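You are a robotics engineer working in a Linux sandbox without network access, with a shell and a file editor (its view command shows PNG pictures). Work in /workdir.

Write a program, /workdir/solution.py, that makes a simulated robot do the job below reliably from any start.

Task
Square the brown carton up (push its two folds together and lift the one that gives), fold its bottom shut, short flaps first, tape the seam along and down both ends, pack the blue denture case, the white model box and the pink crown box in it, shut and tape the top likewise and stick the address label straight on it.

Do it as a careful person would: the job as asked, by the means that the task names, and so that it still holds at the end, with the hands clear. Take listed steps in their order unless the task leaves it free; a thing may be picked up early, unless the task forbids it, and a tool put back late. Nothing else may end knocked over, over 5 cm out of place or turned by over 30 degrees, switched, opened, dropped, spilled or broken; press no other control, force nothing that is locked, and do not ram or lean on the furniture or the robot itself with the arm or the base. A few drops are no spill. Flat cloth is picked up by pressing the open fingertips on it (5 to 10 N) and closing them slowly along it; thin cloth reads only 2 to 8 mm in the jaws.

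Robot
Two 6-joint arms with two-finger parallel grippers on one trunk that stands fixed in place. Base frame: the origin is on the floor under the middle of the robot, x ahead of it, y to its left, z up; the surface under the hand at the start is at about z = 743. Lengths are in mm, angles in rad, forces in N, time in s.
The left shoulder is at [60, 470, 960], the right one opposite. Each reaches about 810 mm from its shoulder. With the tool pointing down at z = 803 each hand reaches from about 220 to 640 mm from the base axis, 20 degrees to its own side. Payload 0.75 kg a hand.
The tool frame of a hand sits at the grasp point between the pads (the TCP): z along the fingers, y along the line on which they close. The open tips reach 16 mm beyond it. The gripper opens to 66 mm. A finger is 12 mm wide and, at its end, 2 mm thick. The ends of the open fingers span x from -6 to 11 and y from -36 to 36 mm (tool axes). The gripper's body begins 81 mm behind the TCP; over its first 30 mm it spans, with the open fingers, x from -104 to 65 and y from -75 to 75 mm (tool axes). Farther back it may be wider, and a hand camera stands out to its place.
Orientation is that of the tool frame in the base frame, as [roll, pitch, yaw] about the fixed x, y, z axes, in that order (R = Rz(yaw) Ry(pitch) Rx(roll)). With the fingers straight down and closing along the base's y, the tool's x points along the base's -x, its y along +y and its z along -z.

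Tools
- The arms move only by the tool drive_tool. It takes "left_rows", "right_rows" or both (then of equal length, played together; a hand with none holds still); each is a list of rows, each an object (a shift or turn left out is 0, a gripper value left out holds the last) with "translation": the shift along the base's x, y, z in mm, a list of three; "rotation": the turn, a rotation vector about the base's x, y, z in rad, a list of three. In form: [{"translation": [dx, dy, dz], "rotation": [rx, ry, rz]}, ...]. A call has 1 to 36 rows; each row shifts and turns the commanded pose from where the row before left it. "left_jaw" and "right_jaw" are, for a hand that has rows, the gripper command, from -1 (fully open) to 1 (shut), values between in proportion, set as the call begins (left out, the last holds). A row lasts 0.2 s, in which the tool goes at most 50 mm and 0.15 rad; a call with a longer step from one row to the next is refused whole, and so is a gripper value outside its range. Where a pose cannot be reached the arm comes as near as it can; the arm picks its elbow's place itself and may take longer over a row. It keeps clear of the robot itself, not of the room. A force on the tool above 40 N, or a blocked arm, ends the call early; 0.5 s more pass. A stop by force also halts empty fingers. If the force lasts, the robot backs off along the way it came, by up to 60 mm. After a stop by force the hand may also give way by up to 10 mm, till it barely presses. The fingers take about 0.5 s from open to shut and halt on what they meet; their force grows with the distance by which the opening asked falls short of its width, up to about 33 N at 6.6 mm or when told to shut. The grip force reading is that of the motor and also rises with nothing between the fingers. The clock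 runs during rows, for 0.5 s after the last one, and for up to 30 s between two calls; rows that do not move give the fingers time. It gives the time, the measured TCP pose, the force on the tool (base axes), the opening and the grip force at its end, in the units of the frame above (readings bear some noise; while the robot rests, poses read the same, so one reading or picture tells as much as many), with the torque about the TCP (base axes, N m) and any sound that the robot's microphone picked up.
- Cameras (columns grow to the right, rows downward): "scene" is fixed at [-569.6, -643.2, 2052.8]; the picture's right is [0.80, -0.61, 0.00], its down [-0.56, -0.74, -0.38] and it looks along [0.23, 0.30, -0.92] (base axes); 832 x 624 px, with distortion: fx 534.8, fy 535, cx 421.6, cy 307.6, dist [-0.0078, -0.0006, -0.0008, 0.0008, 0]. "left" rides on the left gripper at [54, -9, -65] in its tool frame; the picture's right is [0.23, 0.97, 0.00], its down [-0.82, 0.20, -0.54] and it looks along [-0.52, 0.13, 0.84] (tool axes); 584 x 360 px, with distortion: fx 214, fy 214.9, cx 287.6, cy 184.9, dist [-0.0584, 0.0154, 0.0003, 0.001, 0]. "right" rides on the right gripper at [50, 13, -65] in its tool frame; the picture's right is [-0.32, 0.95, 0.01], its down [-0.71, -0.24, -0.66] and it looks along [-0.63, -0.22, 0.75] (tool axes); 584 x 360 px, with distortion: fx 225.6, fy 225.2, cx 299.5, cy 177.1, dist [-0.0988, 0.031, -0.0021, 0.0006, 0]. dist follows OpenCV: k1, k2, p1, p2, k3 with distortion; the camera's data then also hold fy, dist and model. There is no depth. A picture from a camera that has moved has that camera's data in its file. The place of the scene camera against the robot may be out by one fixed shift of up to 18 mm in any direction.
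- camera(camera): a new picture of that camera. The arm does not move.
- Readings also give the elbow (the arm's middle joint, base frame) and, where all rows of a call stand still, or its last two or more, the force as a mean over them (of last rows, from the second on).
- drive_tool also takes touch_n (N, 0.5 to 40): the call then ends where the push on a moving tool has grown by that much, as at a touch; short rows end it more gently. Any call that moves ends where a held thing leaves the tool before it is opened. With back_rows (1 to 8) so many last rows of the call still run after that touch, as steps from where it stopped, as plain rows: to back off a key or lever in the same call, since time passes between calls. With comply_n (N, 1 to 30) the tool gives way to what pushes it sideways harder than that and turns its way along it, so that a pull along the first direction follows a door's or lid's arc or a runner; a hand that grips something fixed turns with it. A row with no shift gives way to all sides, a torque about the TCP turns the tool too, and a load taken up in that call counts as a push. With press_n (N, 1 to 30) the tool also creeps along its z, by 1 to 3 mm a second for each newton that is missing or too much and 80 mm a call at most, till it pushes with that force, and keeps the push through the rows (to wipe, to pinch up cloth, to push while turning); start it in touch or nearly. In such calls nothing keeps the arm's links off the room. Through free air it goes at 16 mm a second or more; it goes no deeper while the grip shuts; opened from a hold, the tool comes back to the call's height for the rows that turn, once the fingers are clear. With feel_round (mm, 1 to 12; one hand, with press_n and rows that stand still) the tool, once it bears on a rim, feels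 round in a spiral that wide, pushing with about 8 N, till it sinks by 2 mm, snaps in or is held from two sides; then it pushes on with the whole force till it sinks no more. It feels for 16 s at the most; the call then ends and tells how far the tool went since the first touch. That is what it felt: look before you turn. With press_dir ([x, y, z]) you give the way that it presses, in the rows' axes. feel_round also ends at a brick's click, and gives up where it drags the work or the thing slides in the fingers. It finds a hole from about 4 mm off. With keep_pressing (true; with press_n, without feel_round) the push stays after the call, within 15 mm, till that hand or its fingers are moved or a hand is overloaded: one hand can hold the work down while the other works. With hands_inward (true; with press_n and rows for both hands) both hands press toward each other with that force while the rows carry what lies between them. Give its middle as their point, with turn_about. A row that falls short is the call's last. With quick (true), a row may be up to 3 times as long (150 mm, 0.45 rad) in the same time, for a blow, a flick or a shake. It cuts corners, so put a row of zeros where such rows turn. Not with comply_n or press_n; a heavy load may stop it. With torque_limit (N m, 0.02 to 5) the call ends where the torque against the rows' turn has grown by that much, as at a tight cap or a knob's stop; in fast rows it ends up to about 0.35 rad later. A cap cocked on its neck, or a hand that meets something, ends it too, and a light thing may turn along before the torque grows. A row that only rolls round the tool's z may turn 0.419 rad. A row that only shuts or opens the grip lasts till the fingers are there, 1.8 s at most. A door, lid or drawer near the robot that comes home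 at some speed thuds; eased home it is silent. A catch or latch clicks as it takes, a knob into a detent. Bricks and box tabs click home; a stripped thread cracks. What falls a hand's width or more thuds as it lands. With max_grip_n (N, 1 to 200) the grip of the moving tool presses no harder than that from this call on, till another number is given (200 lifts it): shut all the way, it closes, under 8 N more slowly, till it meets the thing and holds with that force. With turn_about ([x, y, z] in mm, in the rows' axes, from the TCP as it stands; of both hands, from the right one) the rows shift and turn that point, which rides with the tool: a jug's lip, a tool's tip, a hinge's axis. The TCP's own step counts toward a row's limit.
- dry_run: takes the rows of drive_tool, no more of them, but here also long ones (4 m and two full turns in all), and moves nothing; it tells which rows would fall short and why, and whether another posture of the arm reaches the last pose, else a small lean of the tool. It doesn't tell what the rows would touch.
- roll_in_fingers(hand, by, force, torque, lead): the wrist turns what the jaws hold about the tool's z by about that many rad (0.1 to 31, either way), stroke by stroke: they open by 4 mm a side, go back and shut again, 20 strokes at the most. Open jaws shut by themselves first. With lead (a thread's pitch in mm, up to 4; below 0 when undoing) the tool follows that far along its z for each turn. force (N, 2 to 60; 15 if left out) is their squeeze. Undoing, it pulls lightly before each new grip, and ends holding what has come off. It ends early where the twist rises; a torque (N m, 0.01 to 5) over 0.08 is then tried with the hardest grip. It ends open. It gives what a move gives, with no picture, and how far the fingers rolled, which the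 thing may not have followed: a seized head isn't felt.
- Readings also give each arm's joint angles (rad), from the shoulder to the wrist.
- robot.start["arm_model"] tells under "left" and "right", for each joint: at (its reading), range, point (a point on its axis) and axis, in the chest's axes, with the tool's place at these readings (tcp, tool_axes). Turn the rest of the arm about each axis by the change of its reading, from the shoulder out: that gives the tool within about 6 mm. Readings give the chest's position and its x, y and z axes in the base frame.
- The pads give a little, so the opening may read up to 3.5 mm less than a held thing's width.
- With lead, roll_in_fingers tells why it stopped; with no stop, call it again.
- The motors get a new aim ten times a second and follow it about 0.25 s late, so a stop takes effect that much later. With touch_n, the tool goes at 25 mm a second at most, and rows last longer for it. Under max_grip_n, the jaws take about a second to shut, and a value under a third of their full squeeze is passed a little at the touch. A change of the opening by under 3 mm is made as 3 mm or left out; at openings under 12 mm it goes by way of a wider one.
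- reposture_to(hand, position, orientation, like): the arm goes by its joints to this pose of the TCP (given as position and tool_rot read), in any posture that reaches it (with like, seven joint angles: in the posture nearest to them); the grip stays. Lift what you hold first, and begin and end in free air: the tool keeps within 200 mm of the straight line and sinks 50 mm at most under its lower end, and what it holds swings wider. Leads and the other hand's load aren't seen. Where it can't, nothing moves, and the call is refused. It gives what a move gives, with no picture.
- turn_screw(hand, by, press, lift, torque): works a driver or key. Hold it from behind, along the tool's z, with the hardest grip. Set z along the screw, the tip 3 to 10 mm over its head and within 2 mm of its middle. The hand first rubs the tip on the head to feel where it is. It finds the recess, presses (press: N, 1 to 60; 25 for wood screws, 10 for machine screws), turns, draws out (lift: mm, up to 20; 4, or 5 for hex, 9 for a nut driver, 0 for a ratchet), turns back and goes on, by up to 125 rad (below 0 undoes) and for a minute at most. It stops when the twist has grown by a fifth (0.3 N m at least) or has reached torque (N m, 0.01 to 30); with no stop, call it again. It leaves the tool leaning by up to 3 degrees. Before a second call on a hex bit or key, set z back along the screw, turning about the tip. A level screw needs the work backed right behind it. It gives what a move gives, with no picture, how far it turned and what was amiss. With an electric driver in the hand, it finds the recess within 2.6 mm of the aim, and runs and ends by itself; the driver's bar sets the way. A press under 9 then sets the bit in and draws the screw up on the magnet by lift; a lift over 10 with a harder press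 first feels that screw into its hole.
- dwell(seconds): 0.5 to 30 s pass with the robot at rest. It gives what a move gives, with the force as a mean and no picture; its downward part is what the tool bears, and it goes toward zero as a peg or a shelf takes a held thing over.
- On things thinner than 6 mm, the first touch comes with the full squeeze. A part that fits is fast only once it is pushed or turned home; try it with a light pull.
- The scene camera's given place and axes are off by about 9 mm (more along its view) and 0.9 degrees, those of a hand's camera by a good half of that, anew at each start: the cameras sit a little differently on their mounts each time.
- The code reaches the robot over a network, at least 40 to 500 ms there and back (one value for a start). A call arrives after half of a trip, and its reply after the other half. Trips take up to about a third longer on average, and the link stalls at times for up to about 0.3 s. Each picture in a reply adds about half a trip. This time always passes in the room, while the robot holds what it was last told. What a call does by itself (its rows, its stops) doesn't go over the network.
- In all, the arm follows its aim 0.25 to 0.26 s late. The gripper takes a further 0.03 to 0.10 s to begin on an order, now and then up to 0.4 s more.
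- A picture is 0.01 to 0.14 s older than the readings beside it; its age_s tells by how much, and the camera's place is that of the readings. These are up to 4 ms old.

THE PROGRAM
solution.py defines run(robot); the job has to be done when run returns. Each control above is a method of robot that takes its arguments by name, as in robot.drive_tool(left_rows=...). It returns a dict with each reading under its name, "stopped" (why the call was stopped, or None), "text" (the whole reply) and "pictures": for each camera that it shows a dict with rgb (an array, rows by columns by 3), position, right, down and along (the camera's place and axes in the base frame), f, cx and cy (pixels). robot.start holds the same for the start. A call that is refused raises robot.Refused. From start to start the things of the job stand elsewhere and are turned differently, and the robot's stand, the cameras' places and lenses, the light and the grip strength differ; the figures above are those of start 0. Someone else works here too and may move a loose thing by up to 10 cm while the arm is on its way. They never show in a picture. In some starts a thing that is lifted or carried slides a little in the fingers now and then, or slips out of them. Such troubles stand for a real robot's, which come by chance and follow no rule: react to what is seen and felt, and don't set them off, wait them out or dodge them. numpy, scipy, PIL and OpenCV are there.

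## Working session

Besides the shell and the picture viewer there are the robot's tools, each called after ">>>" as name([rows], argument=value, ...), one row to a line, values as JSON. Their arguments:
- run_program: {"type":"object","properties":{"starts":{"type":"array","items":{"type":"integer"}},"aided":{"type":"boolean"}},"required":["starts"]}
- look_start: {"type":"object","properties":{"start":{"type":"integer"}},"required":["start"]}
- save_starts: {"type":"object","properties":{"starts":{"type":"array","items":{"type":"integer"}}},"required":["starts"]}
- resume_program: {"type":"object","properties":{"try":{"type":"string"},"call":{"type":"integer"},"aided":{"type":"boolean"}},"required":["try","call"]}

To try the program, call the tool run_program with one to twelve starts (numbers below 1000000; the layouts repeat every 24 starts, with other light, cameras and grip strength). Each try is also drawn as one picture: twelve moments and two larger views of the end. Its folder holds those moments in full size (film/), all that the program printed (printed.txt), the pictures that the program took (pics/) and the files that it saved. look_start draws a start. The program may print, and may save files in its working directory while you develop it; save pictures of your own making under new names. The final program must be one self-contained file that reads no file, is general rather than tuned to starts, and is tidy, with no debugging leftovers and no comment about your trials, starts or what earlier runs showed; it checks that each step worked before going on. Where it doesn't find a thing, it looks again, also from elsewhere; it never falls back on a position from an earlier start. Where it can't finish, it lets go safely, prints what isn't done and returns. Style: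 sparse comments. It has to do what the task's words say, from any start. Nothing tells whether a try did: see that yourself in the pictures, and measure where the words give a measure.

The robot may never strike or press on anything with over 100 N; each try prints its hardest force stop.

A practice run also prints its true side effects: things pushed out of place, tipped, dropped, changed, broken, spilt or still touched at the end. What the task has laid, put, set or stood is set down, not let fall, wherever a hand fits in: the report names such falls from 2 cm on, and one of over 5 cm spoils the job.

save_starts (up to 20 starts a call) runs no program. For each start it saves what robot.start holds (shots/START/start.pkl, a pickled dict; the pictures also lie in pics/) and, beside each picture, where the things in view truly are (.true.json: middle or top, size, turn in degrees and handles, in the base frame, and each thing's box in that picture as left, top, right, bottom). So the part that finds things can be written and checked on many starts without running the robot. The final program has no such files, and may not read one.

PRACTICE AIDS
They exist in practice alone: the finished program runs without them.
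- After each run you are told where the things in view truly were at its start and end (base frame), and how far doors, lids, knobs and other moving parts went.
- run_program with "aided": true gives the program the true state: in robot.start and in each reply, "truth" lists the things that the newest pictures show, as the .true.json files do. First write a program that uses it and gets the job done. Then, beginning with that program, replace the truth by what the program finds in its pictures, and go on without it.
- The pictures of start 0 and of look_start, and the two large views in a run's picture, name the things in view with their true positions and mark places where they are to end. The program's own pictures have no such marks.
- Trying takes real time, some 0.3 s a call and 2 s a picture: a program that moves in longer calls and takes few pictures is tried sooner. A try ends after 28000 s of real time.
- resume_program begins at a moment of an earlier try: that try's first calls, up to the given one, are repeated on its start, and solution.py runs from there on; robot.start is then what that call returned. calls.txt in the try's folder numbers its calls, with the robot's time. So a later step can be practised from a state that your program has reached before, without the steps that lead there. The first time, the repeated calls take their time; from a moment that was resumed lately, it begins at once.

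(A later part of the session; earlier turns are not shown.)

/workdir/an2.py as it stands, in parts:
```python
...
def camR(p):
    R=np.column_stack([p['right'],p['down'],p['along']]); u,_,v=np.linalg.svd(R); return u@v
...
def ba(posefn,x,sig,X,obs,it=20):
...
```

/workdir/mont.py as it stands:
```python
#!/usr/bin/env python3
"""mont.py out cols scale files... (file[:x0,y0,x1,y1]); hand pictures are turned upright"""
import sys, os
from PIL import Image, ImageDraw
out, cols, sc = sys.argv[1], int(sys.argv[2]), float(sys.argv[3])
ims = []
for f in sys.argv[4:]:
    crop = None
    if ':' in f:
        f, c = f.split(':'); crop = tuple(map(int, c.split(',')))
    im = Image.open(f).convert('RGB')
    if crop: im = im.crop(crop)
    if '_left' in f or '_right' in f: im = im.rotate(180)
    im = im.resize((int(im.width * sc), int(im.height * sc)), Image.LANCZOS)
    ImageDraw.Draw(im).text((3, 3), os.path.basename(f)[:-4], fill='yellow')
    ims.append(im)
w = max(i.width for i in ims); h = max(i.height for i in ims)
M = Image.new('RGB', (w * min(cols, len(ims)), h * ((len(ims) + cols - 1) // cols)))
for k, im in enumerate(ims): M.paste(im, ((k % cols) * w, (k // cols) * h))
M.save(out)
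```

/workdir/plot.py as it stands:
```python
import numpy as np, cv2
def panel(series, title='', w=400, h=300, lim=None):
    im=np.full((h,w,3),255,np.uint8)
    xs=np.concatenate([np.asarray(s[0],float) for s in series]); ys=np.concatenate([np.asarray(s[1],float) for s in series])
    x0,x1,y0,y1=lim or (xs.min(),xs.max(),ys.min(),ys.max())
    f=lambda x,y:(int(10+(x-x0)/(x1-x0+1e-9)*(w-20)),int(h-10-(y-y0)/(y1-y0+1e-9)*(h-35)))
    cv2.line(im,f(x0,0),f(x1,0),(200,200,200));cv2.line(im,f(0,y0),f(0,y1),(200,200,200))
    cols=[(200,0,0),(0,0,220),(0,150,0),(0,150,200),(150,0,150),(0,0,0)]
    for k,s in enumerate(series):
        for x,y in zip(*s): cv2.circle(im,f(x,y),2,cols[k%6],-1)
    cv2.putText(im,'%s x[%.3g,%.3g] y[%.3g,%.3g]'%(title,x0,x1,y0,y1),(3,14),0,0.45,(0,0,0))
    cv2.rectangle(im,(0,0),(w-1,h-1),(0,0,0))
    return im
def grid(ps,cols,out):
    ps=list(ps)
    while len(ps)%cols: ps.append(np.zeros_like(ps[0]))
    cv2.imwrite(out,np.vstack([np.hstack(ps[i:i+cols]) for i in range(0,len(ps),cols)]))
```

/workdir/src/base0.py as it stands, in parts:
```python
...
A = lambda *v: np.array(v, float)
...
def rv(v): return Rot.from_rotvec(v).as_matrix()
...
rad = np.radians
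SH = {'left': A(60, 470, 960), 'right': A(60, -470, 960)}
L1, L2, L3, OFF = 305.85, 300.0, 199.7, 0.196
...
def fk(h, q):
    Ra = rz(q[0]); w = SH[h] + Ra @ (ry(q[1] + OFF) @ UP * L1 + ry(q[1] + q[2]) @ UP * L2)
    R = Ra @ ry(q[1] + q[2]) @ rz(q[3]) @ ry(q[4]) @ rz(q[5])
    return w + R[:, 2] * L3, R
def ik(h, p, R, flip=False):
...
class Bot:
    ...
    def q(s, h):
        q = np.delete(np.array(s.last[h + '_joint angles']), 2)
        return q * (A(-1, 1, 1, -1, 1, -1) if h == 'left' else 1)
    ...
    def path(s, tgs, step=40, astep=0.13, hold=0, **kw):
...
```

```bash
cd /workdir; cat > an3.py <<'E'
from an2 import *
np.set_printoptions(precision=2)
def gtor(h,q):
    def H(q):
        R=fk(h,q)[1]
        return 8*np.cos(q[1]+OFF)+4.5*np.cos(q[1]+q[2])+R[2,2]-0.07*R[2,0]
    return -np.array([(H(q+1e-5*np.eye(6)[j])-H(q))/1e-5 for j in range(6)])/A(1,10,5,1,1,.07)
for s in (3,0,9):
    log,pics,T,am=pickle.load(open(f'runs/006_start{s}/log.pkl','rb'))
    X,obs,e,xf,sdf=pickle.load(open(f'v/ba{s}.pkl','rb')); obs=obs[e<1.5]; xf=xf.reshape(-1,6)
    print('start',s,'free',np.median(e[e<1.5]))
    C0=np.array([p[2]['position'] for p in pics]);R0=np.array([camR(p[2]) for p in pics])
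    Q=[None]+[ik(p[0],*p[3])[0] for p in pics[1:]];G=[None]+[gtor(p[0],p[1]) for p in pics[1:]]
    SG=[None]+[np.sign(l[2]-l[1]) for l in log[::4]]
    def par(x):
        C=C0.copy();R=R0.copy();C[0]+=x[:3];R[0]=rv(x[3:6])@R[0]
        for i in range(1,len(pics)):
            h=pics[i][0];y=x[6:].reshape(2,-1)[int(h=='right')]
            p0,Rt=pics[i][3]
            p,Rn=fk(h,Q[i]+y[:6]+y[12:18]*G[i]+y[18:24]*np.tanh(G[i]*10)+y[24:30]*SG[i]+y[36:42]*(Q[i]-A(0,.5,1.3,0,1.5,0)))
            p=rv(y[33:36])@(p-SH[h])+SH[h]+y[30:33];Rn=rv(y[33:36])@Rn
            C[i]=p+Rn@(Rt.T@(C0[i]-p0)+y[6:9]);R[i]=Rn@rv(y[9:12])@Rt.T@R0[i]
        return C,R
    t=1e-7
    for name,f in (('off',(t,t,t,t,t)),('off+g',(1,t,t,t,t)),('off+g+bl',(1,1,t,t,t)),('all',(1,1,1,1,1))):
        y=np.r_[[.03]*6,[4]*3,[.01]*3,[.02*f[0]]*6,[.02*f[1]]*6,[.01*f[2]]*6,[3*f[3]]*3,[.01*f[3]]*3,[.02*f[4]]*6]
        x,X2,e,sd=ba(par,np.zeros(6+2*len(y)),np.r_[[15]*3,[.02]*3,y,y],X,obs,it=9)
        print(name,np.median(e))
        if name in('off+g+bl',) or (name=='all' and s==3):
          for y in x[6:].reshape(2,-1):
            print('  off',np.degrees(y[:6]),'he',y[6:9],np.degrees(y[9:12]),'\n   g',np.degrees(y[12:18]),'bl',np.degrees(y[18:24]))
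            if name=='all':print('   dir',np.degrees(y[24:30]),'base',y[30:33],np.degrees(y[33:36]),'scale',np.degrees(y[36:]))
E
time python3 an3.py
```

```text
start 3 free 0.2618488601314394
off 0.30343925400342253
off+g 0.2969009529699266
off+g+bl 0.2973128764543449
  off [-0.42 -0.2   0.09 -0.45 -1.33 -0.8 ] he [-1.67 -1.87  0.06] [-0.09  0.15 -0.12] 
   g [ 0.    0.03 -0.18 -0.04  0.03 -0.04] bl [ 0.   -0.07  0.04  0.   -0.01  0.03]
  off [ 0.1  -0.17 -0.13 -1.88  1.36  3.17] he [2.04 0.58 3.7 ] [ 0.46 -0.21  0.3 ] 
   g [-0.    0.04  0.04 -0.01 -0.    0.16] bl [-0.   -0.02 -0.06 -0.02 -0.01  0.  ]
all 0.2878055786247343
  off [-0.42  0.07 -0.05 -0.43 -1.37 -0.78] he [-1.51 -1.91  0.2 ] [-0.1   0.12 -0.12] 
   g [-0.   -0.09 -0.07  0.05  0.11 -0.07] bl [-0.    0.05 -0.02  0.01 -0.02  0.04]
   dir [ 0.   -0.   -0.   -0.01 -0.   -0.  ] base [-0.62  0.16  0.78] [-0.35  0.19 -0.05] scale [-0.11 -0.01 -0.04  0.04  0.04  0.02]
  off [ 0.28 -0.02  0.02 -1.85  1.32  3.26] he [2.37 0.44 2.79] [ 0.45 -0.26  0.28] 
   g [-0.   -0.1  -0.09  0.34 -0.03 -0.01] bl [-0.    0.06  0.01 -0.03 -0.01  0.03]
   dir [ 0.   -0.   -0.01 -0.   -0.02 -0.03] base [ 1.14 -0.04 -0.49] [-0.17 -0.11  0.03] scale [-0.06  0.01 -0.07  0.28  0.07  0.08]
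start 0 free 0.2684225373698983
off 0.2985363146843516
off+g 0.2974518420100312
off+g+bl 0.29612432942050637
  off [-0.33 -0.15  0.02  0.15 -0.05 -1.27] he [-2.88 -0.99  1.81] [-0.11  0.38 -0.06] 
   g [-0.    0.03  0.13  0.02 -0.02 -0.04] bl [-0.   -0.06  0.01 -0.02 -0.01  0.02]
  off [-1.19 -0.47  0.46  2.67  0.44  4.  ] he [ 0.19 -0.79  2.  ] [-0.29  0.3   0.46] 
   g [ 0.    0.13  0.04 -0.08 -0.23 -0.06] bl [ 0.   -0.06  0.2  -0.02  0.02  0.  ]
all 0.28628892407971396
start 9 free 0.26334401965013415
off 0.29687043680945757
off+g 0.2934046986862431
off+g+bl 0.2899594797786679
  off [-0.04  0.26  0.02  1.55  0.82  0.11] he [ 3.01 -5.8  -1.31] [-0.12 -0.08  0.3 ] 
   g [-0.    0.01 -0.07  0.05  0.12  0.05] bl [-0.    0.12  0.01 -0.01 -0.01 -0.  ]
  off [ 0.86  0.49 -0.18 -1.09 -0.92  0.99] he [ 6.88 -2.95 -3.  ] [-0.01 -0.25  0.14] 
   g [ 0.   -0.06 -0.09  0.04  0.03  0.03] bl [ 0.    0.08 -0.08 -0.05 -0.03 -0.  ]
all 0.2821325531807694
real	0m40.378s
user	0m50.889s
sys	0m0.200s
```

```bash
cd /workdir
cat > an1.py <<'E'
import sys; sys.path.insert(0,'src')
from base0 import *
from plot import *
from scipy.optimize import least_squares
np.set_printoptions(precision=2)
def jac(h,q):
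    p,R=fk(h,q);J=np.zeros((6,6))
    for j in range(6):
        d=np.zeros(6);d[j]=1e-5;p2,R2=fk(h,q+d)
        J[:3,j]=(p2-p)/1e-5/1000;J[3:,j]=Rot.from_matrix(R2@R.T).as_rotvec()/1e-5
    return J
def gfeat(h,q):
    def H(q):
        R=fk(h,q)[1]
        return A(np.cos(q[1]+OFF),np.cos(q[1]+q[2]),R[2,2],R[2,0])
    return -np.array([(H(q+1e-5*np.eye(6)[j])-H(q))/1e-5 for j in range(6)])
for s in range(0,40,4):
    st=pickle.load(open(f'shots/{s}/start.pkl','rb'))
    print([(np.round(st['arm_model'][h]['at'][1],2),np.round(np.degrees(sum(st['arm_model'][h]['at'][1::2])-np.pi),2)) for h in SH],st['left_position'],st['right_position'])
Z=[]
for s in (3,0,9):
  D=pickle.load(open(f'runs/006_start{s}/log.pkl','rb'));st=pickle.load(open(f'shots/{s}/start.pkl','rb'))
  for h in ('left','right'):
    L=[l for l in D[0] if l[0]==h]
    p0=A(*st[h+'_position']);R0=Rot.from_euler('xyz',st[h+'_tool_rot']).as_matrix();qs=ik(h,p0,R0)[0]
    Z.append((h,[fk(h,l[2]) for l in L],np.array([gfeat(h,l[3]) for l in L]),np.array([l[3] for l in L]),np.array([l[1] for l in L]),p0,R0,qs,gfeat(h,qs),np.array([jac(h,l[3])[:3].T@l[4] for l in L])))
def sag(G,x): return rad((G@A(x[0],x[1],1,x[2]))*np.r_[0,x[3:8]])
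def model(x):
    out=[]
    for h,P,G,Q,Q0,p0,R0,qs,gs,tau in Z:
        pc,Rc=fk(h,qs-sag(gs,x))
        eq=np.array([ik(h,p+pc-p0,R@R0.T@Rc)[0] for p,R in P])+sag(G,x)
        out.append((eq,np.clip(Q0,eq-rad(x[8:]),eq+rad(x[8:])),Q,tau,Q0))
    return [np.vstack(o) for o in zip(*out)]
def res(x):
    m=model(x);return np.degrees(m[1]-m[2]).ravel()
r=least_squares(res,np.r_[1,1.5,-.07,.3,.4,.5,.3,1,.2,.7,.5,.15,.1,.3],loss='soft_l1',f_scale=.2,max_nfev=20)
print(r.x,r.fun.reshape(-1,6).std(0),r.fun.reshape(6,-1,6).mean(1))
eq,m,Q,tau,Q0=model(r.x)
grid([panel([(np.degrees(eq-Q)[:,j],tau[:,j])],'tau%d'%j,450,250) for j in range(6)]+[panel([(Q[:,j],np.degrees(Q-m)[:,j])],'res%d'%j,450,250) for j in range(6)],3,'v/a.png')
E
python3 an1.py
```

```text
[(np.float64(0.4), np.float64(1.39)), (np.float64(0.22), np.float64(1.47))] [338.7, 98.5, 984.4] [434.3, -286.7, 1012.0]
[(np.float64(0.08), np.float64(1.27)), (np.float64(0.34), np.float64(1.33))] [350.8, 227.6, 1040.2] [334.3, -112.0, 1005.2]
[(np.float64(0.25), np.float64(1.39)), (np.float64(0.38), np.float64(1.42))] [390.5, 206.6, 987.3] [337.2, -101.0, 1007.8]
[(np.float64(0.44), np.float64(1.37)), (np.float64(0.17), np.float64(1.36))] [284.4, 53.8, 1059.9] [413.8, -280.8, 999.3]
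[(np.float64(0.37), np.float64(1.44)), (np.float64(0.09), np.float64(1.21))] [336.7, 106.5, 979.2] [348.1, -230.5, 993.4]
[(np.float64(0.34), np.float64(1.44)), (np.float64(0.26), np.float64(1.25))] [334.4, 113.2, 998.3] [326.5, -134.5, 997.5]
[(np.float64(0.03), np.float64(1.58)), (np.float64(-0.04), np.float64(1.26))] [370.1, 658.9, 1038.0] [328.2, -258.4, 1052.2]
[(np.float64(0.12), np.float64(1.31)), (np.float64(0.36), np.float64(1.27))] [356.6, 218.3, 1059.7] [279.7, -71.0, 1042.4]
[(np.float64(0.1), np.float64(1.25)), (np.float64(0.36), np.float64(1.45))] [307.8, 175.0, 1053.3] [334.2, -108.9, 975.3]
[(np.float64(0.38), np.float64(1.42)), (np.float64(-0.03), np.float64(1.32))] [281.0, 67.3, 1047.6] [361.6, -310.3, 1017.5]
[ 2.79  0.84 -0.16  0.43  0.41  0.47  0.02  0.53  0.22  0.65  0.51  0.17  0.15  0.35] [0.22 0.3  0.39 0.24 0.29 0.36] [[ 0.26 -0.27  0.23 -0.03 -0.08  0.17]
 [ 0.22 -0.   -0.22 -0.08  0.01  0.38]
 [ 0.02  0.08 -0.33  0.03  0.16 -0.11]
 [ 0.08 -0.07 -0.03  0.05 -0.09 -0.01]
 [-0.    0.07 -0.04 -0.15 -0.04  0.06]
 [-0.11 -0.07  0.21 -0.02 -0.13  0.02]]
```

View /workdir/v/a.png

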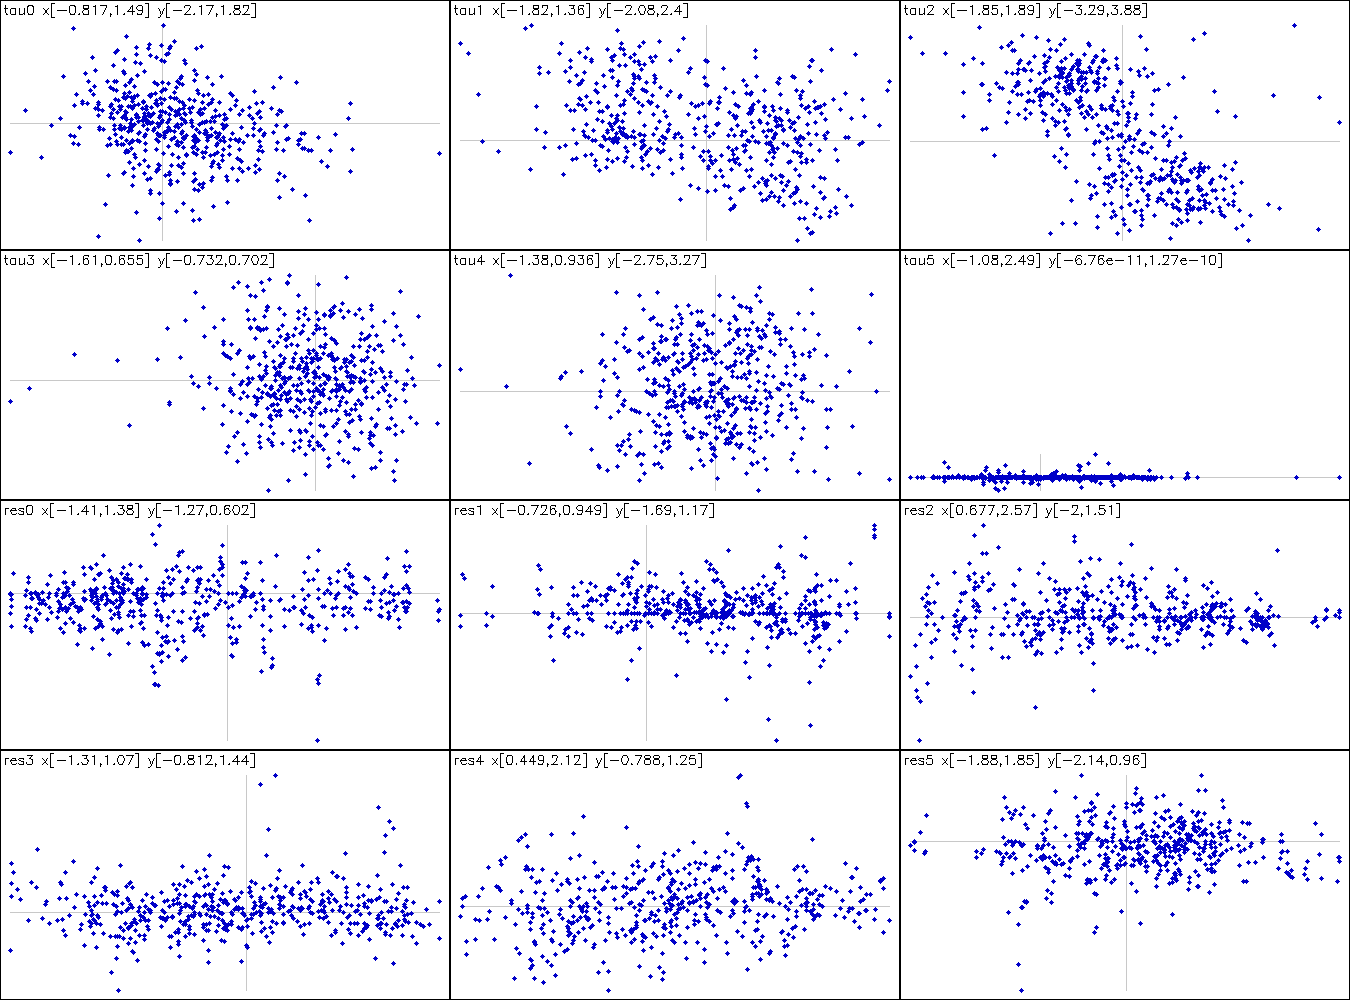

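```bash
cd /workdir; cat > src/a_geom.py <<'E'
import itertools

import cv2
import numpy as np
from scipy import ndimage, sparse
from scipy.optimize import least_squares
from scipy.sparse.csgraph import connected_components
from scipy.spatial.transform import Rotation

rad, deg, norm = np.radians, np.degrees, np.linalg.norm


class Failed(Exception):
    """A step did not work out."""


# ---------------------------------------------------------------- geometry

def vec(*v):
    return np.array(v, float)


EX, EY, UP = np.eye(3)


def unit(v):
    v = np.asarray(v, float)
    return v / norm(v, axis=-1, keepdims=True)


def sind(a):
    return np.sin(rad(a))


def cosd(a):
    return np.cos(rad(a))


def wrap(a, period=2 * np.pi):
    return (a + period / 2) % period - period / 2


def rx(a):
    c, s = np.cos(a), np.sin(a)
    return np.array([[1, 0, 0], [0, c, -s], [0, s, c]])


def ry(a):
    c, s = np.cos(a), np.sin(a)
    return np.array([[c, 0, s], [0, 1, 0], [-s, 0, c]])


def rz(a):
    c, s = np.cos(a), np.sin(a)
    return np.array([[c, -s, 0], [s, c, 0], [0, 0, 1]])


def turn(v):
    return cv2.Rodrigues(np.asarray(v, float))[0]


def turn_of(R):
    return Rotation.from_matrix(R).as_rotvec()


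def axes(z, y):
    z = unit(z)
    y = unit(np.asarray(y, float) - z * np.dot(y, z))
    return np.column_stack([np.cross(y, z), y, z])


class Pose:
    def __init__(self, p=(0, 0, 0), R=None):
        self.p = np.array(p, float)
        self.R = np.eye(3) if R is None else R

    def __matmul__(self, other):
        if isinstance(other, Pose):
            return Pose(self.p + self.R @ other.p, self.R @ other.R)
        return np.asarray(other, float) @ self.R.T + self.p

    def inv(self):
        return Pose(-self.R.T @ self.p, self.R.T)

    def shifted(self, d):
        return Pose(self.p + d, self.R)

    def ahead(self, d):
        return self.shifted(self.R[:, 2] * d)

    def toward(self, other, t):
        return Pose(self.p + t * (other.p - self.p), turn(t * turn_of(other.R @ self.R.T)) @ self.R)

    @property
    def yaw(self):
        return np.arctan2(self.R[1, 0], self.R[0, 0])


TIP = vec(2.5, 0, 16)


def tip_at(point, R, tip=TIP):
    return Pose(np.asarray(point, float) - R @ tip, R)
E
cat > src/b_arm.py <<'E'


# ---------------------------------------------------------------- arms

UPPER, FORE, HAND, KINK = 305.85, 300.0, 199.7, 0.196
Q_MIN = vec(-3.05, -1.81, 0.25, -3.05, -1.83, -3.05)
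Q_MAX = vec(3.05, 1.22, 3.1, 3.05, 2.19, 3.05)
FRICTION = rad([0.2, 0.65, 0.48, 0.15, 0.12, 0.3])
STIFFNESS = vec(55, 265, 227, 100, 150, 15) * 1000
OPEN = 66.0


class Arm:
    """One arm. Poses and joints are true ones: the readings plus the calibrated joint offsets."""

    def __init__(self, name, reading):
        self.name = name
        self.side = 1 if name == 'left' else -1
        self.shoulder = vec(60, 470 * self.side, 960)
        self.offset = np.zeros(6)
        self.gap = OPEN
        self.read(reading)
        self.restart()
        self.aim = self.fk(self.q - self.sag(self.q))

    def chain(self, q):
        base = rz(q[0])
        elbow = self.shoulder + (base @ ry(q[1] + KINK))[:, 2] * UPPER
        fore = base @ ry(q[1] + q[2]) @ rz(q[3])
        wrist = elbow + fore[:, 2] * FORE
        R = fore @ ry(q[4]) @ rz(q[5])
        points = np.array([self.shoulder, self.shoulder, elbow, wrist, wrist, wrist])
        hinges = np.array([UP, base[:, 1], base[:, 1], fore[:, 2], fore[:, 1], R[:, 2]])
        return Pose(wrist + R[:, 2] * HAND, R), points, hinges

    def fk(self, q):
        return self.chain(q)[0]

    def ik(self, pose, near=None):
        w = pose.p - pose.R[:, 2] * HAND - self.shoulder
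        c = (w @ w - UPPER ** 2 - FORE ** 2) / (2 * UPPER * FORE)
        bend = np.arccos(np.clip(c, -1, 1)) - max(c - 1, 0)
        lean = np.arctan2(np.hypot(w[0], w[1]), w[2]) - np.arctan2(FORE * np.sin(bend), UPPER + FORE * np.cos(bend))
        waist = np.arctan2(w[1], w[0])
        M = (rz(waist) @ ry(lean + bend)).T @ pose.R
        both = [vec(waist, lean - KINK, bend + KINK, np.arctan2(s * M[1, 2], s * M[0, 2]),
                    s * np.arccos(np.clip(M[2, 2], -1, 1)), np.arctan2(s * M[2, 1], -s * M[2, 0])) for s in (1, -1)]
        if near is None:
            return both[0]
        return min((near + wrap(q - near) for q in both), key=lambda q: norm(q - near))

    def room(self, q):
        """The least distance of a joint from its limit."""
        return min((q - self.offset - Q_MIN).min(), (Q_MAX - q + self.offset).min())

    def sag(self, q):
        pose, points, hinges = self.chain(q)
        hand = pose.R[:, 2] - 0.12 * pose.R[:, 0]
        fore = hand + hinges[3]
        levers = np.array([hand, fore + 2.4 * unit(points[2] - points[1]), fore, hand, hand, hand])
        return rad(vec(0, 0.42, 0.42, 0.47, 0.2, 0.6)) * (np.cross(UP, levers) * hinges).sum(1)

    def give(self, q, force):
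        pose, points, hinges = self.chain(q)
        return np.cross(hinges, pose.p - points) @ force / STIFFNESS

    def read(self, reading):
        get = lambda key: np.array(reading[f'{self.name}_{key}'], float)
        self.raw = Pose(get('position'), Rotation.from_euler('xyz', get('tool_rot')).as_matrix())
        self.raw_q = np.delete(get('joint angles'), 2) * vec(-self.side, 1, 1, -self.side, 1, -self.side)
        self.force, self.width = get('wrist_force'), float(get('grip_width'))

    @property
    def q(self):
        return self.raw_q + self.offset

    @property
    def pose(self):
        return self.fk(self.q) @ self.fk(self.raw_q).inv() @ self.raw

    @property
    def tip(self):
        return self.pose @ TIP

    @property
    def goal(self):
        return self.fk(self.goal_q)

    def restart(self):
        self.aim, self.goal_q = self.raw, self.q
        self.way, self.trim, self.push = np.zeros(6), np.zeros(6), np.zeros(3)

    def row(self, q, push):
        """The row that brings the joints to q, with allowance for sag, friction and the wanted push."""
        step = q - self.goal_q
        self.way = np.clip(self.way + step / rad(0.15), -1, 1)
        self.trim *= np.exp(-norm(step[:3]) / 0.6)
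        self.goal_q, self.push = q, push
        want = q - self.offset - self.sag(q) + self.way * FRICTION + self.trim + self.give(q, push)
        aim = self.fk(np.clip(want, Q_MIN, Q_MAX))
        shift, spin = aim.p - self.aim.p, turn_of(aim.R @ self.aim.R.T)
        part = min(1, 49.5 / max(norm(shift), 1e-9), 0.148 / max(norm(spin), 1e-9))
        self.aim = self.aim.toward(aim, part)
        return {'translation': (shift * part).tolist(), 'rotation': (spin * part).tolist()}

    def correct(self):
        miss = self.goal_q - self.q
        far = abs(miss) > rad(vec(0.07, 0.07, 0.1, 0.15, 0.15, 0.4))
        way = np.where(far, np.sign(miss), self.way)
        self.trim += np.where(far, np.clip(miss, -0.05, 0.05), 0) - 0.15 * (way - self.way) * FRICTION
        self.way = way


class Rig:
    """Moves the two arms."""

    def __init__(self, robot):
        self.robot = robot
        self.left, self.right = self.arms = [Arm(name, robot.start) for name in ('left', 'right')]
        self.stopped = None

    def play(self, tracks, pushes=None, gaps=None, hold=0, **options):
        """Runs the arms along lists of joint positions. Tells whether they got through."""
        pushes, gaps = pushes or {}, gaps or {}
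        arms = [a for a in self.arms if a in tracks or a in gaps or a in pushes]
        moving = max([len(t) for t in tracks.values()] + [1])
        for arm, gap in gaps.items():
            arm.gap = gap
            options[arm.name + '_jaw'] = float(np.clip(1 - 2 * gap / OPEN, -1, 1))
        before = {a: a.push for a in arms}
        for first in range(0, moving + hold, 36):
            for arm in arms:
                track = tracks.get(arm) or [arm.goal_q]
                change = pushes.get(arm, before[arm]) - before[arm]
                options[arm.name + '_rows'] = [
                    arm.row(track[min(i, len(track) - 1)], before[arm] + change * min(1, (i + 1) / min(3, moving + hold)))
                    for i in range(first, min(first + 36, moving + hold))]
            reply = self.robot.drive_tool(**options)
            self.stopped = reply['stopped']
            for arm in self.arms:
                arm.read(reply)
            if self.stopped:
                for arm in arms:
                    arm.restart()
                return False
        return True

    def move(self, ways, step=35, spin=0.11, **options):
        """Takes each arm along straight lines through its poses, in step with the other."""
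        ways = {a: [a.goal] + (w if isinstance(w, list) else [w]) for a, w in ways.items()}
        tracks = {a: [] for a in ways}
        for leg in range(1, max(len(w) for w in ways.values())):
            ends = {a: w[leg - 1:leg + 1] for a, w in ways.items() if leg < len(w)}
            rows = int(np.ceil(max(max(norm(b.p - a.p) / step, norm(turn_of(b.R @ a.R.T)) / spin, 0.5)
                                   for a, b in ends.values())))
            for (arm, (a, b)), i in itertools.product(ends.items(), range(rows)):
                q = arm.ik(a.toward(b, (i + 1) / rows), (tracks[arm] or [arm.goal_q])[-1])
                if arm.room(q) < -0.02:
                    raise Failed(f'the {arm.name} arm does not reach {b.p.round()}')
                tracks[arm].append(q)
        return self.play(tracks, **options)

    def swing(self, goals, step=42, **options):
        """Takes each arm by its joints through the given postures."""
        tracks = {}
        for arm, postures in goals.items():
            postures = [arm.goal_q] + (postures if isinstance(postures, list) else [postures])
            tracks[arm] = []
            for a, b in zip(postures, postures[1:]):
                poses = [arm.fk(q) for q in np.linspace(a, b, 9)]
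                rate = max(max(norm(v.p - u.p) / step, norm(turn_of(v.R @ u.R.T)) / 0.125) for u, v in zip(poses, poses[1:]))
                tracks[arm] += list(np.linspace(a, b, int(max(8 * rate, abs(b - a).max() / 0.15)) + 2)[1:])
        return self.play(tracks, **options)

    def settle(self, *arms, within=1.2, tries=4):
        for _ in range(tries):
            off = [a for a in arms if norm(a.pose.p - a.goal.p) > within
                   or norm(turn_of(a.pose.R @ a.goal.R.T)) > 0.01 * within]
            if not off:
                break
            for arm in off:
                arm.correct()
            self.play({a: [a.goal_q] for a in off})

    def jaws(self, gaps, hold=3, **options):
        return self.play({}, gaps=gaps, hold=hold, **options)
E
cat > src/z_dev.py <<'E'


import pickle, time, base64, zlib, os
np.set_printoptions(precision=1, suppress=True, linewidth=170)
OFFS = {3: ([-0.42, -0.2, 0.0, -0.45, -1.33, -0.8], [0.1, -0.17, -0.13, -1.88, 1.36, 3.17]),
        0: ([-0.33, -0.18, 0.12, 0.15, -0.05, -1.27], [-1.19, -0.42, 0.68, 2.67, 0.5, 4.0]),
        9: ([-0.04, 0.38, -0.03, 1.55, 0.82, 0.11], [0.86, 0.52, -0.33, -1.09, -0.92, 0.99])}
class Spy:
    def __init__(s, robot, n=0, T=None):
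        s.r = robot; s.start = robot.start; s.Refused = robot.Refused; s.n = n; s.T = T or {}; s.now = {}; s.log = []; s.shots = []
        s.note(robot.start); s.last = robot.start
    def note(s, o):
        if o.get('truth') is not None:
            s.now = {t['name']: t for t in o['truth']}; s.T.update(s.now)
    def __getattr__(s, name):
        if name.startswith('__'): raise AttributeError(name)
        def f(**kw):
            s.n += 1
            o = getattr(s.r, name)(**kw); s.note(o)
            if name == 'drive_tool':
                s.last = o
                extra = [l for l in o['text'].split('\n') if not l.startswith(('left_', 'right_', 'left joints', 'right joints', 'chest', 'time', 'stops so far'))]
                if extra: print('   #%d' % s.n, ' | '.join(extra)[:260])
            return o
        return f
    def state(s):
        out = []
        for n, t in s.now.items():
            if 'carton' in n and 'leaflet' not in n and 'inside' not in n and t.get('size', [0])[0] < 250:
                n = ''.join('k' if w == 'back' else w[0] for w in n.split()[2:] if w != 'flap') or 'C'
                out.append('%s=%d' % (n, t['now']) if 'now' in t else '%s=%s y%d t%d' % (n, [int(v) for v in t['centre']], t['yaw'], t['tilt']))
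        return ' '.join(sorted(out))
def show(rig, tag='', *arms):
    print('#%d' % rig.robot.n, tag, *['%s tip%s err%s F%s w%.1f' % (a.name[0], a.tip, a.pose.p - a.goal.p, a.force.round(), a.width) for a in arms], '|', rig.robot.state())
def snap(rig, *cams):
    for c in cams: rig.robot.camera(camera=c)
E
cat > exp/e5.py <<'E'
def run(robot):
    robot=Spy(robot); rig=Rig(robot); L,R=rig.arms
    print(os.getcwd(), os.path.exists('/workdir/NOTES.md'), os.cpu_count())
    for a,o in zip(rig.arms,OFFS[3]): a.offset=rad(o); a.goal_q=a.q
    c=robot.T['brown carton']; C=Pose((*c['centre'][:2],c['foot_top_z'][0]),rz(rad(c['yaw'])))
    RL=axes([sind(12),0,-cosd(12)],[-1,0,0]); RR=axes([-sind(12),0,-cosd(12)],[-1,0,0])
    eL=vec(2.5,-2,16); eR=vec(2.5,2,16)
    PL=lambda x,z: C@tip_at((x,0,z),RL,eL)
    PR=lambda x,z: C@tip_at((x,0,z),RR,eR)
    def st(tag): print(robot.n,tag,C.inv()@(L.pose@eL),C.inv()@(R.pose@eR),C.R.T@L.force,C.R.T@R.force,robot.state()[:26],robot.T['brown carton left wall']['now'])
    rig.move({L:PL(-110,100),R:PR(250,100)},gaps={L:0,R:0}); st('above')
    rig.move({L:PL(-110,15),R:PR(250,15)}); st('low')
    for i in range(3): rig.settle(L,R,within=.5,tries=1); st('settle')
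    rig.move({L:PL(-110,-6),R:PR(250,-6)},step=4); st('table')
    zl=(C.inv()@(L.pose@eL))[2]; zr=(C.inv()@(R.pose@eR))[2]
    snap(rig,'left','right','scene')
    rig.move({L:PL(-109,zl+4),R:PR(249,zr+9)},step=4); st('up')
    for i in range(3): rig.settle(L,R,within=.5,tries=1); st('settle')
    rig.move({L:PL(-100,zl+4),R:PR(240,zr+9)},step=2); st('in')
    log=[]
    for F in (3,6,10,14,18,22,26):
        ok=rig.play({},pushes={L:C.R[:,0]*F,R:-C.R[:,0]*F},hold=3); st('F%d'%F)
        log.append([(a.q,a.ik(a.aim)+a.offset+a.sag(a.q),a.force,robot.last[a.name+'_moment']) for a in rig.arms])
        if F==10: snap(rig,'left','right','scene')
        if not ok or robot.T['brown carton left wall']['now']>8: break
    snap(rig,'left','right','scene')
    pickle.dump(log,open('log.pkl','wb'))
E
cat src/a_geom.py src/b_arm.py src/z_dev.py exp/e5.py > solution.py
```

```text
(no output)
```

>>> run_program(starts=[3], aided=true)

```text
start 3: the program ran to its end; ended at 25 s after 25 calls; force stops 0; side effects: wj carton back is still touched; wj carton left is still touched; picture: runs/007_start3/film.png
truly, at the start (base frame, mm): brown carton middle [384.0, -32.0, 743.0], turned -72.0 degrees; blue denture case middle [373.0, 136.0, 761.0], turned 132.0 degrees; brown carton inside top [347.0, -44.0, 815.0], turned -72.0 degrees; white model box middle [559.0, 181.0, 765.0], turned -59.0 degrees; pink crown box middle [458.0, 172.0, 754.0], turned 147.0 degrees; address label middle [696.0, 163.0, 816.0], turned -87.0 degrees; brown carton back bottom flap middle [351.0, -190.0, 752.0], turned to 0.0 degrees (shut 90.0, open 0.0); brown carton front bottom flap middle [307.0, -57.0, 743.0], turned to 0.0 degrees (shut 90.0, open 0.0);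 brown carton left bottom flap middle [301.0, -28.0, 749.0], turned to 0.0 degrees (shut 90.0, open 0.0); brown carton back wall middle [428.0, -164.0, 752.0], turned to 178.0 degrees (shut 90.0, open 0.0); brown carton left wall middle [375.0, -3.0, 749.0], turned to 2.0 degrees (shut 90.0, open 0.0); brown carton right bottom flap middle [365.0, -217.0, 745.0], turned to -0.0 degrees (shut 90.0, open 0.0); brown carton left top flap middle [448.0, 21.0, 749.0], turned to 0.0 degrees (shut 90.0, open 0.0); brown carton right wall middle [438.0, -193.0, 745.0], turned to 2.0 degrees (shut 90.0, open 0.0); brown carton back top flap middle [506.0, -139.0, 752.0], turned to 0.0 degrees (shut 90.0, open 0.0); brown carton front top flap middle [461.0, -6.0, 743.0], turned to 0.0 degrees (shut 90.0, open 0.0)
truly, at the end (base frame, mm): brown carton middle [381.0, -27.0, 743.0], turned -71.0 degrees; blue denture case middle [374.0, 137.0, 761.0], turned 133.0 degrees; brown carton inside top [343.0, -40.0, 815.0], turned -71.0 degrees; white model box middle [559.0, 181.0, 765.0], turned -59.0 degrees; address label middle [696.0, 163.0, 816.0], turned -87.0 degrees; brown carton left wall middle [371.0, 2.0, 749.0], turned to 2.0 degrees (shut 90.0, open 0.0); brown carton right wall middle [437.0, -187.0, 745.0], turned to 2.0 degrees (shut 90.0, open 0.0); brown carton left top flap middle [444.0, 27.0, 749.0], turned to 0.0 degrees (shut 90.0, open 0.0); brown carton back wall middle [427.0, -159.0, 752.0], turned to 178.0 degrees (shut 90.0, open 0.0); red tape gun middle [450.0, -372.0, 770.0], turned 13.0 degrees; brown carton left bottom flap middle [298.0, -24.0, 749.0], turned to 0.0 degrees (shut 90.0, open 0.0); brown carton right bottom flap middle [364.0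, -213.0, 745.0], turned to -0.0 degrees (shut 90.0, open 0.0); brown carton front top flap middle [458.0, 0.0, 743.0], turned to 0.0 degrees (shut 90.0, open 0.0); brown carton back top flap middle [504.0, -132.0, 752.0], turned to 0.0 degrees (shut 90.0, open 0.0); brown carton front bottom flap middle [304.0, -53.0, 743.0], turned to 0.0 degrees (shut 90.0, open 0.0); brown carton back bottom flap middle [350.0, -185.0, 752.0], turned to 0.0 degrees (shut 90.0, open 0.0)
truly, parts that move: brown carton back bottom flap turns from 90 (shut) to 0 (open) degrees: 0 at the start, 0 to 0 on the way, 0 at the end; brown carton front bottom flap turns from 90 (shut) to 0 (open) degrees: 0 at the start, 0 to 0 on the way, 0 at the end; brown carton left bottom flap turns from 90 (shut) to 0 (open) degrees: 0 at the start, 0 to 0 on the way, 0 at the end; brown carton back wall turns from 90 (shut) to 0 (open) degrees: 178 at the start, 178 to 178 on the way, 178 at the end; brown carton left wall turns from 90 (shut) to 0 (open) degrees: 2 at the start, 2 to 2 on the way, 2 at the end; brown carton right bottom flap turns from 90 (shut) to 0 (open) degrees: -0 at the start, -0 to -0 on the way, -0 at the end; brown carton left top flap turns from 90 (shut) to 0 (open) degrees: 0 at the start, 0 to 0 on the way, 0 at the end; brown carton right wall turns from 90 (shut) to 0 (open) degrees: 2 at the start, 2 to 2 on the way, 2 at the end
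/workdir/runs/007_start3 True 2
1 above [-110.4    0.   100.6] [251.5  -0.5 100.3] [1.6 0.6 3.2] [ 0.6 -6.8  0.8] C=[384, -32, 743] y-72 t0  2.0
2 low [-110.    -0.1   15.5] [250.   -0.1  16.1] [2.3 0.6 2.6] [-1.   0.5  4.1] C=[384, -32, 743] y-72 t0  2.0
3 settle [-110.    -0.1   15.4] [249.2   0.2  14.4] [2.  0.6 1.8] [ 0.1 -7.1  1.9] C=[384, -32, 743] y-72 t0  2.0
4 settle [-110.    -0.1   15.4] [249.7   1.   14.6] [2.5 1.3 2.3] [-1.  -0.2 -3. ] C=[384, -32, 743] y-72 t0  2.0
5 settle [-110.    -0.1   15.4] [249.6   0.3  14.8] [ 2.1 -0.   2.9] [-1.8  6.2 -3.4] C=[384, -32, 743] y-72 t0  2.0
6 table [-110.3    0.2    1.1] [249.7  -1.3   2.4] [-8.3 -2.6 16. ] [ 0.8 -8.3 20.1] C=[384, -32, 743] y-72 t0  2.0
10 up [-110.2   -0.1    4. ] [250.2  -4.1   7.9] [-0.8  1.  -4.3] [-0.8  3.8 -4.5] C=[384, -32, 743] y-72 t0  2.0
11 settle [-108.    -0.2    5.1] [248.8   2.   13.6] [ 0.8  0.3 -3.9] [ 1.3  0.7 -4.1] C=[384, -32, 743] y-72 t0  2.0
12 settle [-108.8   -0.3    5.1] [248.2  -0.1  11.2] [ 0.7  0.2 -4.5] [-0.1  3.6  0.6] C=[384, -32, 743] y-72 t0  2.0
13 settle [-109.4    1.2    5.4] [249.5  -0.2  12.9] [ 0.3  1.4 -3.6] [-0.4 -6.2  1.2] C=[384, -32, 743] y-72 t0  2.0
14 in [-101.2    2.7    6. ] [242.9   0.5  13.1] [-7.9 -2.7  2.6] [ 1.3 -6.6  2.7] C=[384, -31, 743] y-72 t0  2.0
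15 F3 [-100.1    0.3    6.2] [238.4   1.5  13.9] [-11.6  -3.    1.9] [ 3.8 -8.1  1.8] C=[383, -28, 743] y-71 t0  2.0
16 F6 [-99.9   0.1   6. ] [238.3   2.8  14. ] [-10.1  -0.5   1.8] [ 6.8 -1.9  1.3] C=[383, -28, 743] y-71 t0  2.0
17 F10 [-99.9  -1.4   5.8] [238.3   2.4  13.9] [-14.6  -1.3   3. ] [12.8 -0.9  0.4] C=[382, -28, 743] y-71 t0  2.0
21 F14 [-101.    -2.1    5.4] [237.1   3.   13.7] [-21.   -1.6   1.4] [16.3  0.6  2.3] C=[381, -27, 743] y-71 t0  2.0
   #22 stopped in row 4 (right hand): the arm was blocked; the commanded pose is now the measured one
22 F18 [-101.1   -2.2    5.4] [237.1   2.9  13.5] [-4.4 -1.7  5.1] [0.4 2.4 0.7] C=[381, -27, 743] y-71 t0  2.0
```

```bash
cd /workdir; cat > exp/e5.py <<'E'
def run(robot):
    robot=Spy(robot); rig=Rig(robot); L,R=rig.arms
    for a,o in zip(rig.arms,OFFS[3]): a.offset=rad(o); a.goal_q=a.q
    c=robot.T['brown carton']; C=Pose((*c['centre'][:2],c['foot_top_z'][0]),rz(rad(c['yaw'])))
    RL=axes([sind(12),0,-cosd(12)],[-1,0,0]); RR=axes([-sind(12),0,-cosd(12)],[-1,0,0])
    eL=vec(2.5,-2,16); eR=vec(2.5,2,16)
    PL=lambda x,z: C@tip_at((x,0,z+1.1),RL,eL)
    PR=lambda x,z: C@tip_at((x,0,z+2.4),RR,eR)
    ang=lambda: robot.T['brown carton left wall']['now']
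    def st(tag): print(robot.n,tag,C.inv()@(L.pose@eL)-1.1*UP,C.inv()@(R.pose@eR)-2.4*UP,(C.R.T@L.force).round(),(C.R.T@R.force).round(),robot.state()[:26],ang())
    rig.move({L:PL(-110,100),R:PR(250,100)},gaps={L:0,R:0})
    snap(rig,'left')
    for zl,zr in ((3.5,8.5),(3.5,7),(2,7),(2,5),(2,9.5),(0.5,2)):
        rig.move({L:PL(-108,15),R:PR(248,20)},pushes={L:0*UP,R:0*UP},hold=2)
        rig.move({L:PL(-106,zl),R:PR(246,zr)},step=5);rig.settle(L,R,within=.8,tries=2)
        rig.move({L:PL(-99,zl),R:PR(239,zr)},step=2)
        ok=rig.play({},pushes={L:C.R[:,0]*8,R:-C.R[:,0]*7},hold=2)
        ok=rig.play({},pushes={L:C.R[:,0]*17,R:-C.R[:,0]*15},hold=3); st('F')
        rig.move({R:PR(239,zr+25)},step=6); st('lift')
        if ang()>3: break
        rig.move({R:PR(239,zr+2)},step=6)
    snap(rig,'left','right','scene')
E
cat src/a_geom.py src/b_arm.py src/z_dev.py exp/e5.py > solution.py
```

```text
(no output)
```

>>> run_program(starts=[3], aided=true)

```text
start 3: the program ran to its end; ended at 14 s after 13 calls; force stops 0; side effects: wj carton back is still touched; wj carton left is still touched; picture: runs/008_start3/film.png
truly, at the start (base frame, mm): brown carton middle [384.0, -32.0, 743.0], turned -72.0 degrees; blue denture case middle [373.0, 136.0, 761.0], turned 132.0 degrees; brown carton inside top [347.0, -44.0, 815.0], turned -72.0 degrees; white model box middle [559.0, 181.0, 765.0], turned -59.0 degrees; pink crown box middle [458.0, 172.0, 754.0], turned 147.0 degrees; address label middle [696.0, 163.0, 816.0], turned -87.0 degrees; brown carton back bottom flap middle [351.0, -190.0, 752.0], turned to 0.0 degrees (shut 90.0, open 0.0); brown carton front bottom flap middle [307.0, -57.0, 743.0], turned to 0.0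 degrees (shut 90.0, open 0.0); brown carton left bottom flap middle [301.0, -28.0, 749.0], turned to 0.0 degrees (shut 90.0, open 0.0); brown carton back wall middle [428.0, -164.0, 752.0], turned to 178.0 degrees (shut 90.0, open 0.0); brown carton left wall middle [375.0, -3.0, 749.0], turned to 2.0 degrees (shut 90.0, open 0.0); brown carton right bottom flap middle [365.0, -217.0, 745.0], turned to -0.0 degrees (shut 90.0, open 0.0); brown carton left top flap middle [448.0, 21.0, 749.0], turned to 0.0 degrees (shut 90.0, open 0.0); brown carton right wall middle [438.0, -193.0, 745.0], turned to 2.0 degrees (shut 90.0, open 0.0); brown carton back top flap middle [506.0, -139.0, 752.0], turned to 0.0 degrees (shut 90.0, open 0.0); brown carton front top flap middle [461.0, -6.0, 743.0], turned to 0.0 degrees (shut 90.0, open 0.0)
truly, at the end (base frame, mm): brown carton middle [383.0, -28.0, 743.0], turned -71.0 degrees; blue denture case middle [373.0, 136.0, 761.0], turned 132.0 degrees; brown carton inside top [346.0, -41.0, 815.0], turned -71.0 degrees; white model box middle [559.0, 181.0, 765.0], turned -59.0 degrees; address label middle [696.0, 163.0, 816.0], turned -87.0 degrees; brown carton left wall middle [373.0, 2.0, 761.0], turned to 12.2 degrees (shut 90.0, open 0.0); brown carton right wall middle [437.0, -188.0, 758.0], turned to 12.2 degrees (shut 90.0, open 0.0); red tape gun middle [449.0, -366.0, 770.0], turned 13.0 degrees; brown carton left bottom flap middle [300.0, -23.0, 761.0], turned to 0.0 degrees (shut 90.0, open 0.0); brown carton back wall middle [427.0, -158.0, 776.0], turned to 167.8 degrees (shut 90.0, open 0.0); brown carton left top flap middle [446.0, 27.0, 761.0], turned to 0.0 degrees (shut 90.0, open 0.0); brown carton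 right bottom flap middle [364.0, -213.0, 758.0], turned to -0.0 degrees (shut 90.0, open 0.0); brown carton front bottom flap middle [306.0, -54.0, 743.0], turned to 0.0 degrees (shut 90.0, open 0.0); brown carton back top flap middle [504.0, -132.0, 776.0], turned to 0.0 degrees (shut 90.0, open 0.0); brown carton back bottom flap middle [350.0, -184.0, 776.0], turned to 0.0 degrees (shut 90.0, open 0.0); black brush wheel middle [336.0, -494.0, 747.0], turned 99.0 degrees
truly, parts that move: brown carton back bottom flap turns from 90 (shut) to 0 (open) degrees: 0 at the start, 0 to 0 on the way, 0 at the end; brown carton front bottom flap turns from 90 (shut) to 0 (open) degrees: 0 at the start, 0 to 0 on the way, 0 at the end; brown carton left bottom flap turns from 90 (shut) to 0 (open) degrees: 0 at the start, 0 to 0 on the way, 0 at the end; brown carton back wall turns from 90 (shut) to 0 (open) degrees: 178 at the start, 167.8 to 178 on the way, 167.8 at the end; brown carton left wall turns from 90 (shut) to 0 (open) degrees: 2 at the start, 2 to 12.2 on the way, 12.2 at the end; brown carton right bottom flap turns from 90 (shut) to 0 (open) degrees: -0 at the start, -0 to -0 on the way, -0 at the end; brown carton left top flap turns from 90 (shut) to 0 (open) degrees: 0 at the start, 0 to 0 on the way, 0 at the end; brown carton right wall turns from 90 (shut) to 0 (open) degrees: 2 at the start, 2 to 12.2 on the way, 12.2 at the end
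9 F [-100.8   -5.     2.6] [237.9  -1.6   7. ] [-23.  -0.   5.] [21. -2.  6.] C=[383, -27, 743] y-72 t0  2.0
10 lift [-99.8  -5.7   2.7] [235.6  -1.1  33.4] [-20.  -0.   5.] [18.  1. -3.] C=[383, -28, 743] y-71 t0  12.0
```

```bash
cd /workdir
cat > exp/e5.py <<'E'
def run(robot):
    robot=Spy(robot); rig=Rig(robot); L,R=rig.arms
    for a,o in zip(rig.arms,OFFS[3]): a.offset=rad(o); a.goal_q=a.q
    c=robot.T['brown carton']; C=Pose((*c['centre'][:2],c['foot_top_z'][0]),rz(rad(c['yaw'])))
    RL=lambda t:axes([sind(t),0,-cosd(t)],[-1,0,0]); RR=lambda t:axes([-sind(t),0,-cosd(t)],[-1,0,0])
    eL=vec(2.5,-2,16); eR=vec(2.5,2,16)
    PL=lambda x,z,t=12: C@tip_at((x,0,z+1.1),RL(t),eL)
    PR=lambda x,z,t=12: C@tip_at((x,0,z+2.4),RR(t),eR)
    ang=lambda: robot.T['brown carton left wall']['now']
    def st(tag): print(robot.n,tag,(C.inv()@(L.pose@eL)-1.1*UP).round(),(C.inv()@(R.pose@eR)-2.4*UP).round(),(C.R.T@R.force).round(),robot.state()[:26],ang())
    rig.move({L:PL(-110,100),R:PR(250,100)},gaps={L:0,R:0})
    snap(rig,'left')
    zl,zr=3,8
    rig.move({L:PL(-108,15),R:PR(248,20)})
    rig.move({L:PL(-106,zl),R:PR(246,zr)},step=5);rig.settle(L,R,within=.8,tries=2)
    rig.move({L:PL(-99,zl),R:PR(239,zr)},step=2)
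    rig.play({},pushes={L:C.R[:,0]*3,R:-C.R[:,0]*3},hold=2);st('F')
    rig.move({R:PR(239,zr+15)},step=6); st('lift')
    for F in (5,7,9,11,13,15):
        if ang()>3: break
        rig.play({},pushes={L:C.R[:,0]*F,R:-C.R[:,0]*F},hold=2); st('F%d'%F)
    for th in (15,30,45,60,70):
        x,z=100+140*cosd(th),4+140*sind(th); d=C.R@unit([x+100,0,z-4])*4
        rig.move({R:PR(x,z,12+th/4),L:PL(-100,zl,12+th/5.5)},step=10,pushes={L:d*[1,1,0],R:-d}); st(th)
    snap(rig,'left','right','scene')
    rig.move({R:PR(x+5,z+3,30)},pushes={L:0*UP,R:0*UP},hold=2); st('rel')
    rig.move({R:PR(x+30,z+20,30)},step=10); st('rel')
    for i in range(3):
        robot.dwell(seconds=5); st('dw')
    snap(rig,'left','right','scene')
E
cat src/a_geom.py src/b_arm.py src/z_dev.py exp/e5.py > solution.py
```

```text
(no output)
```

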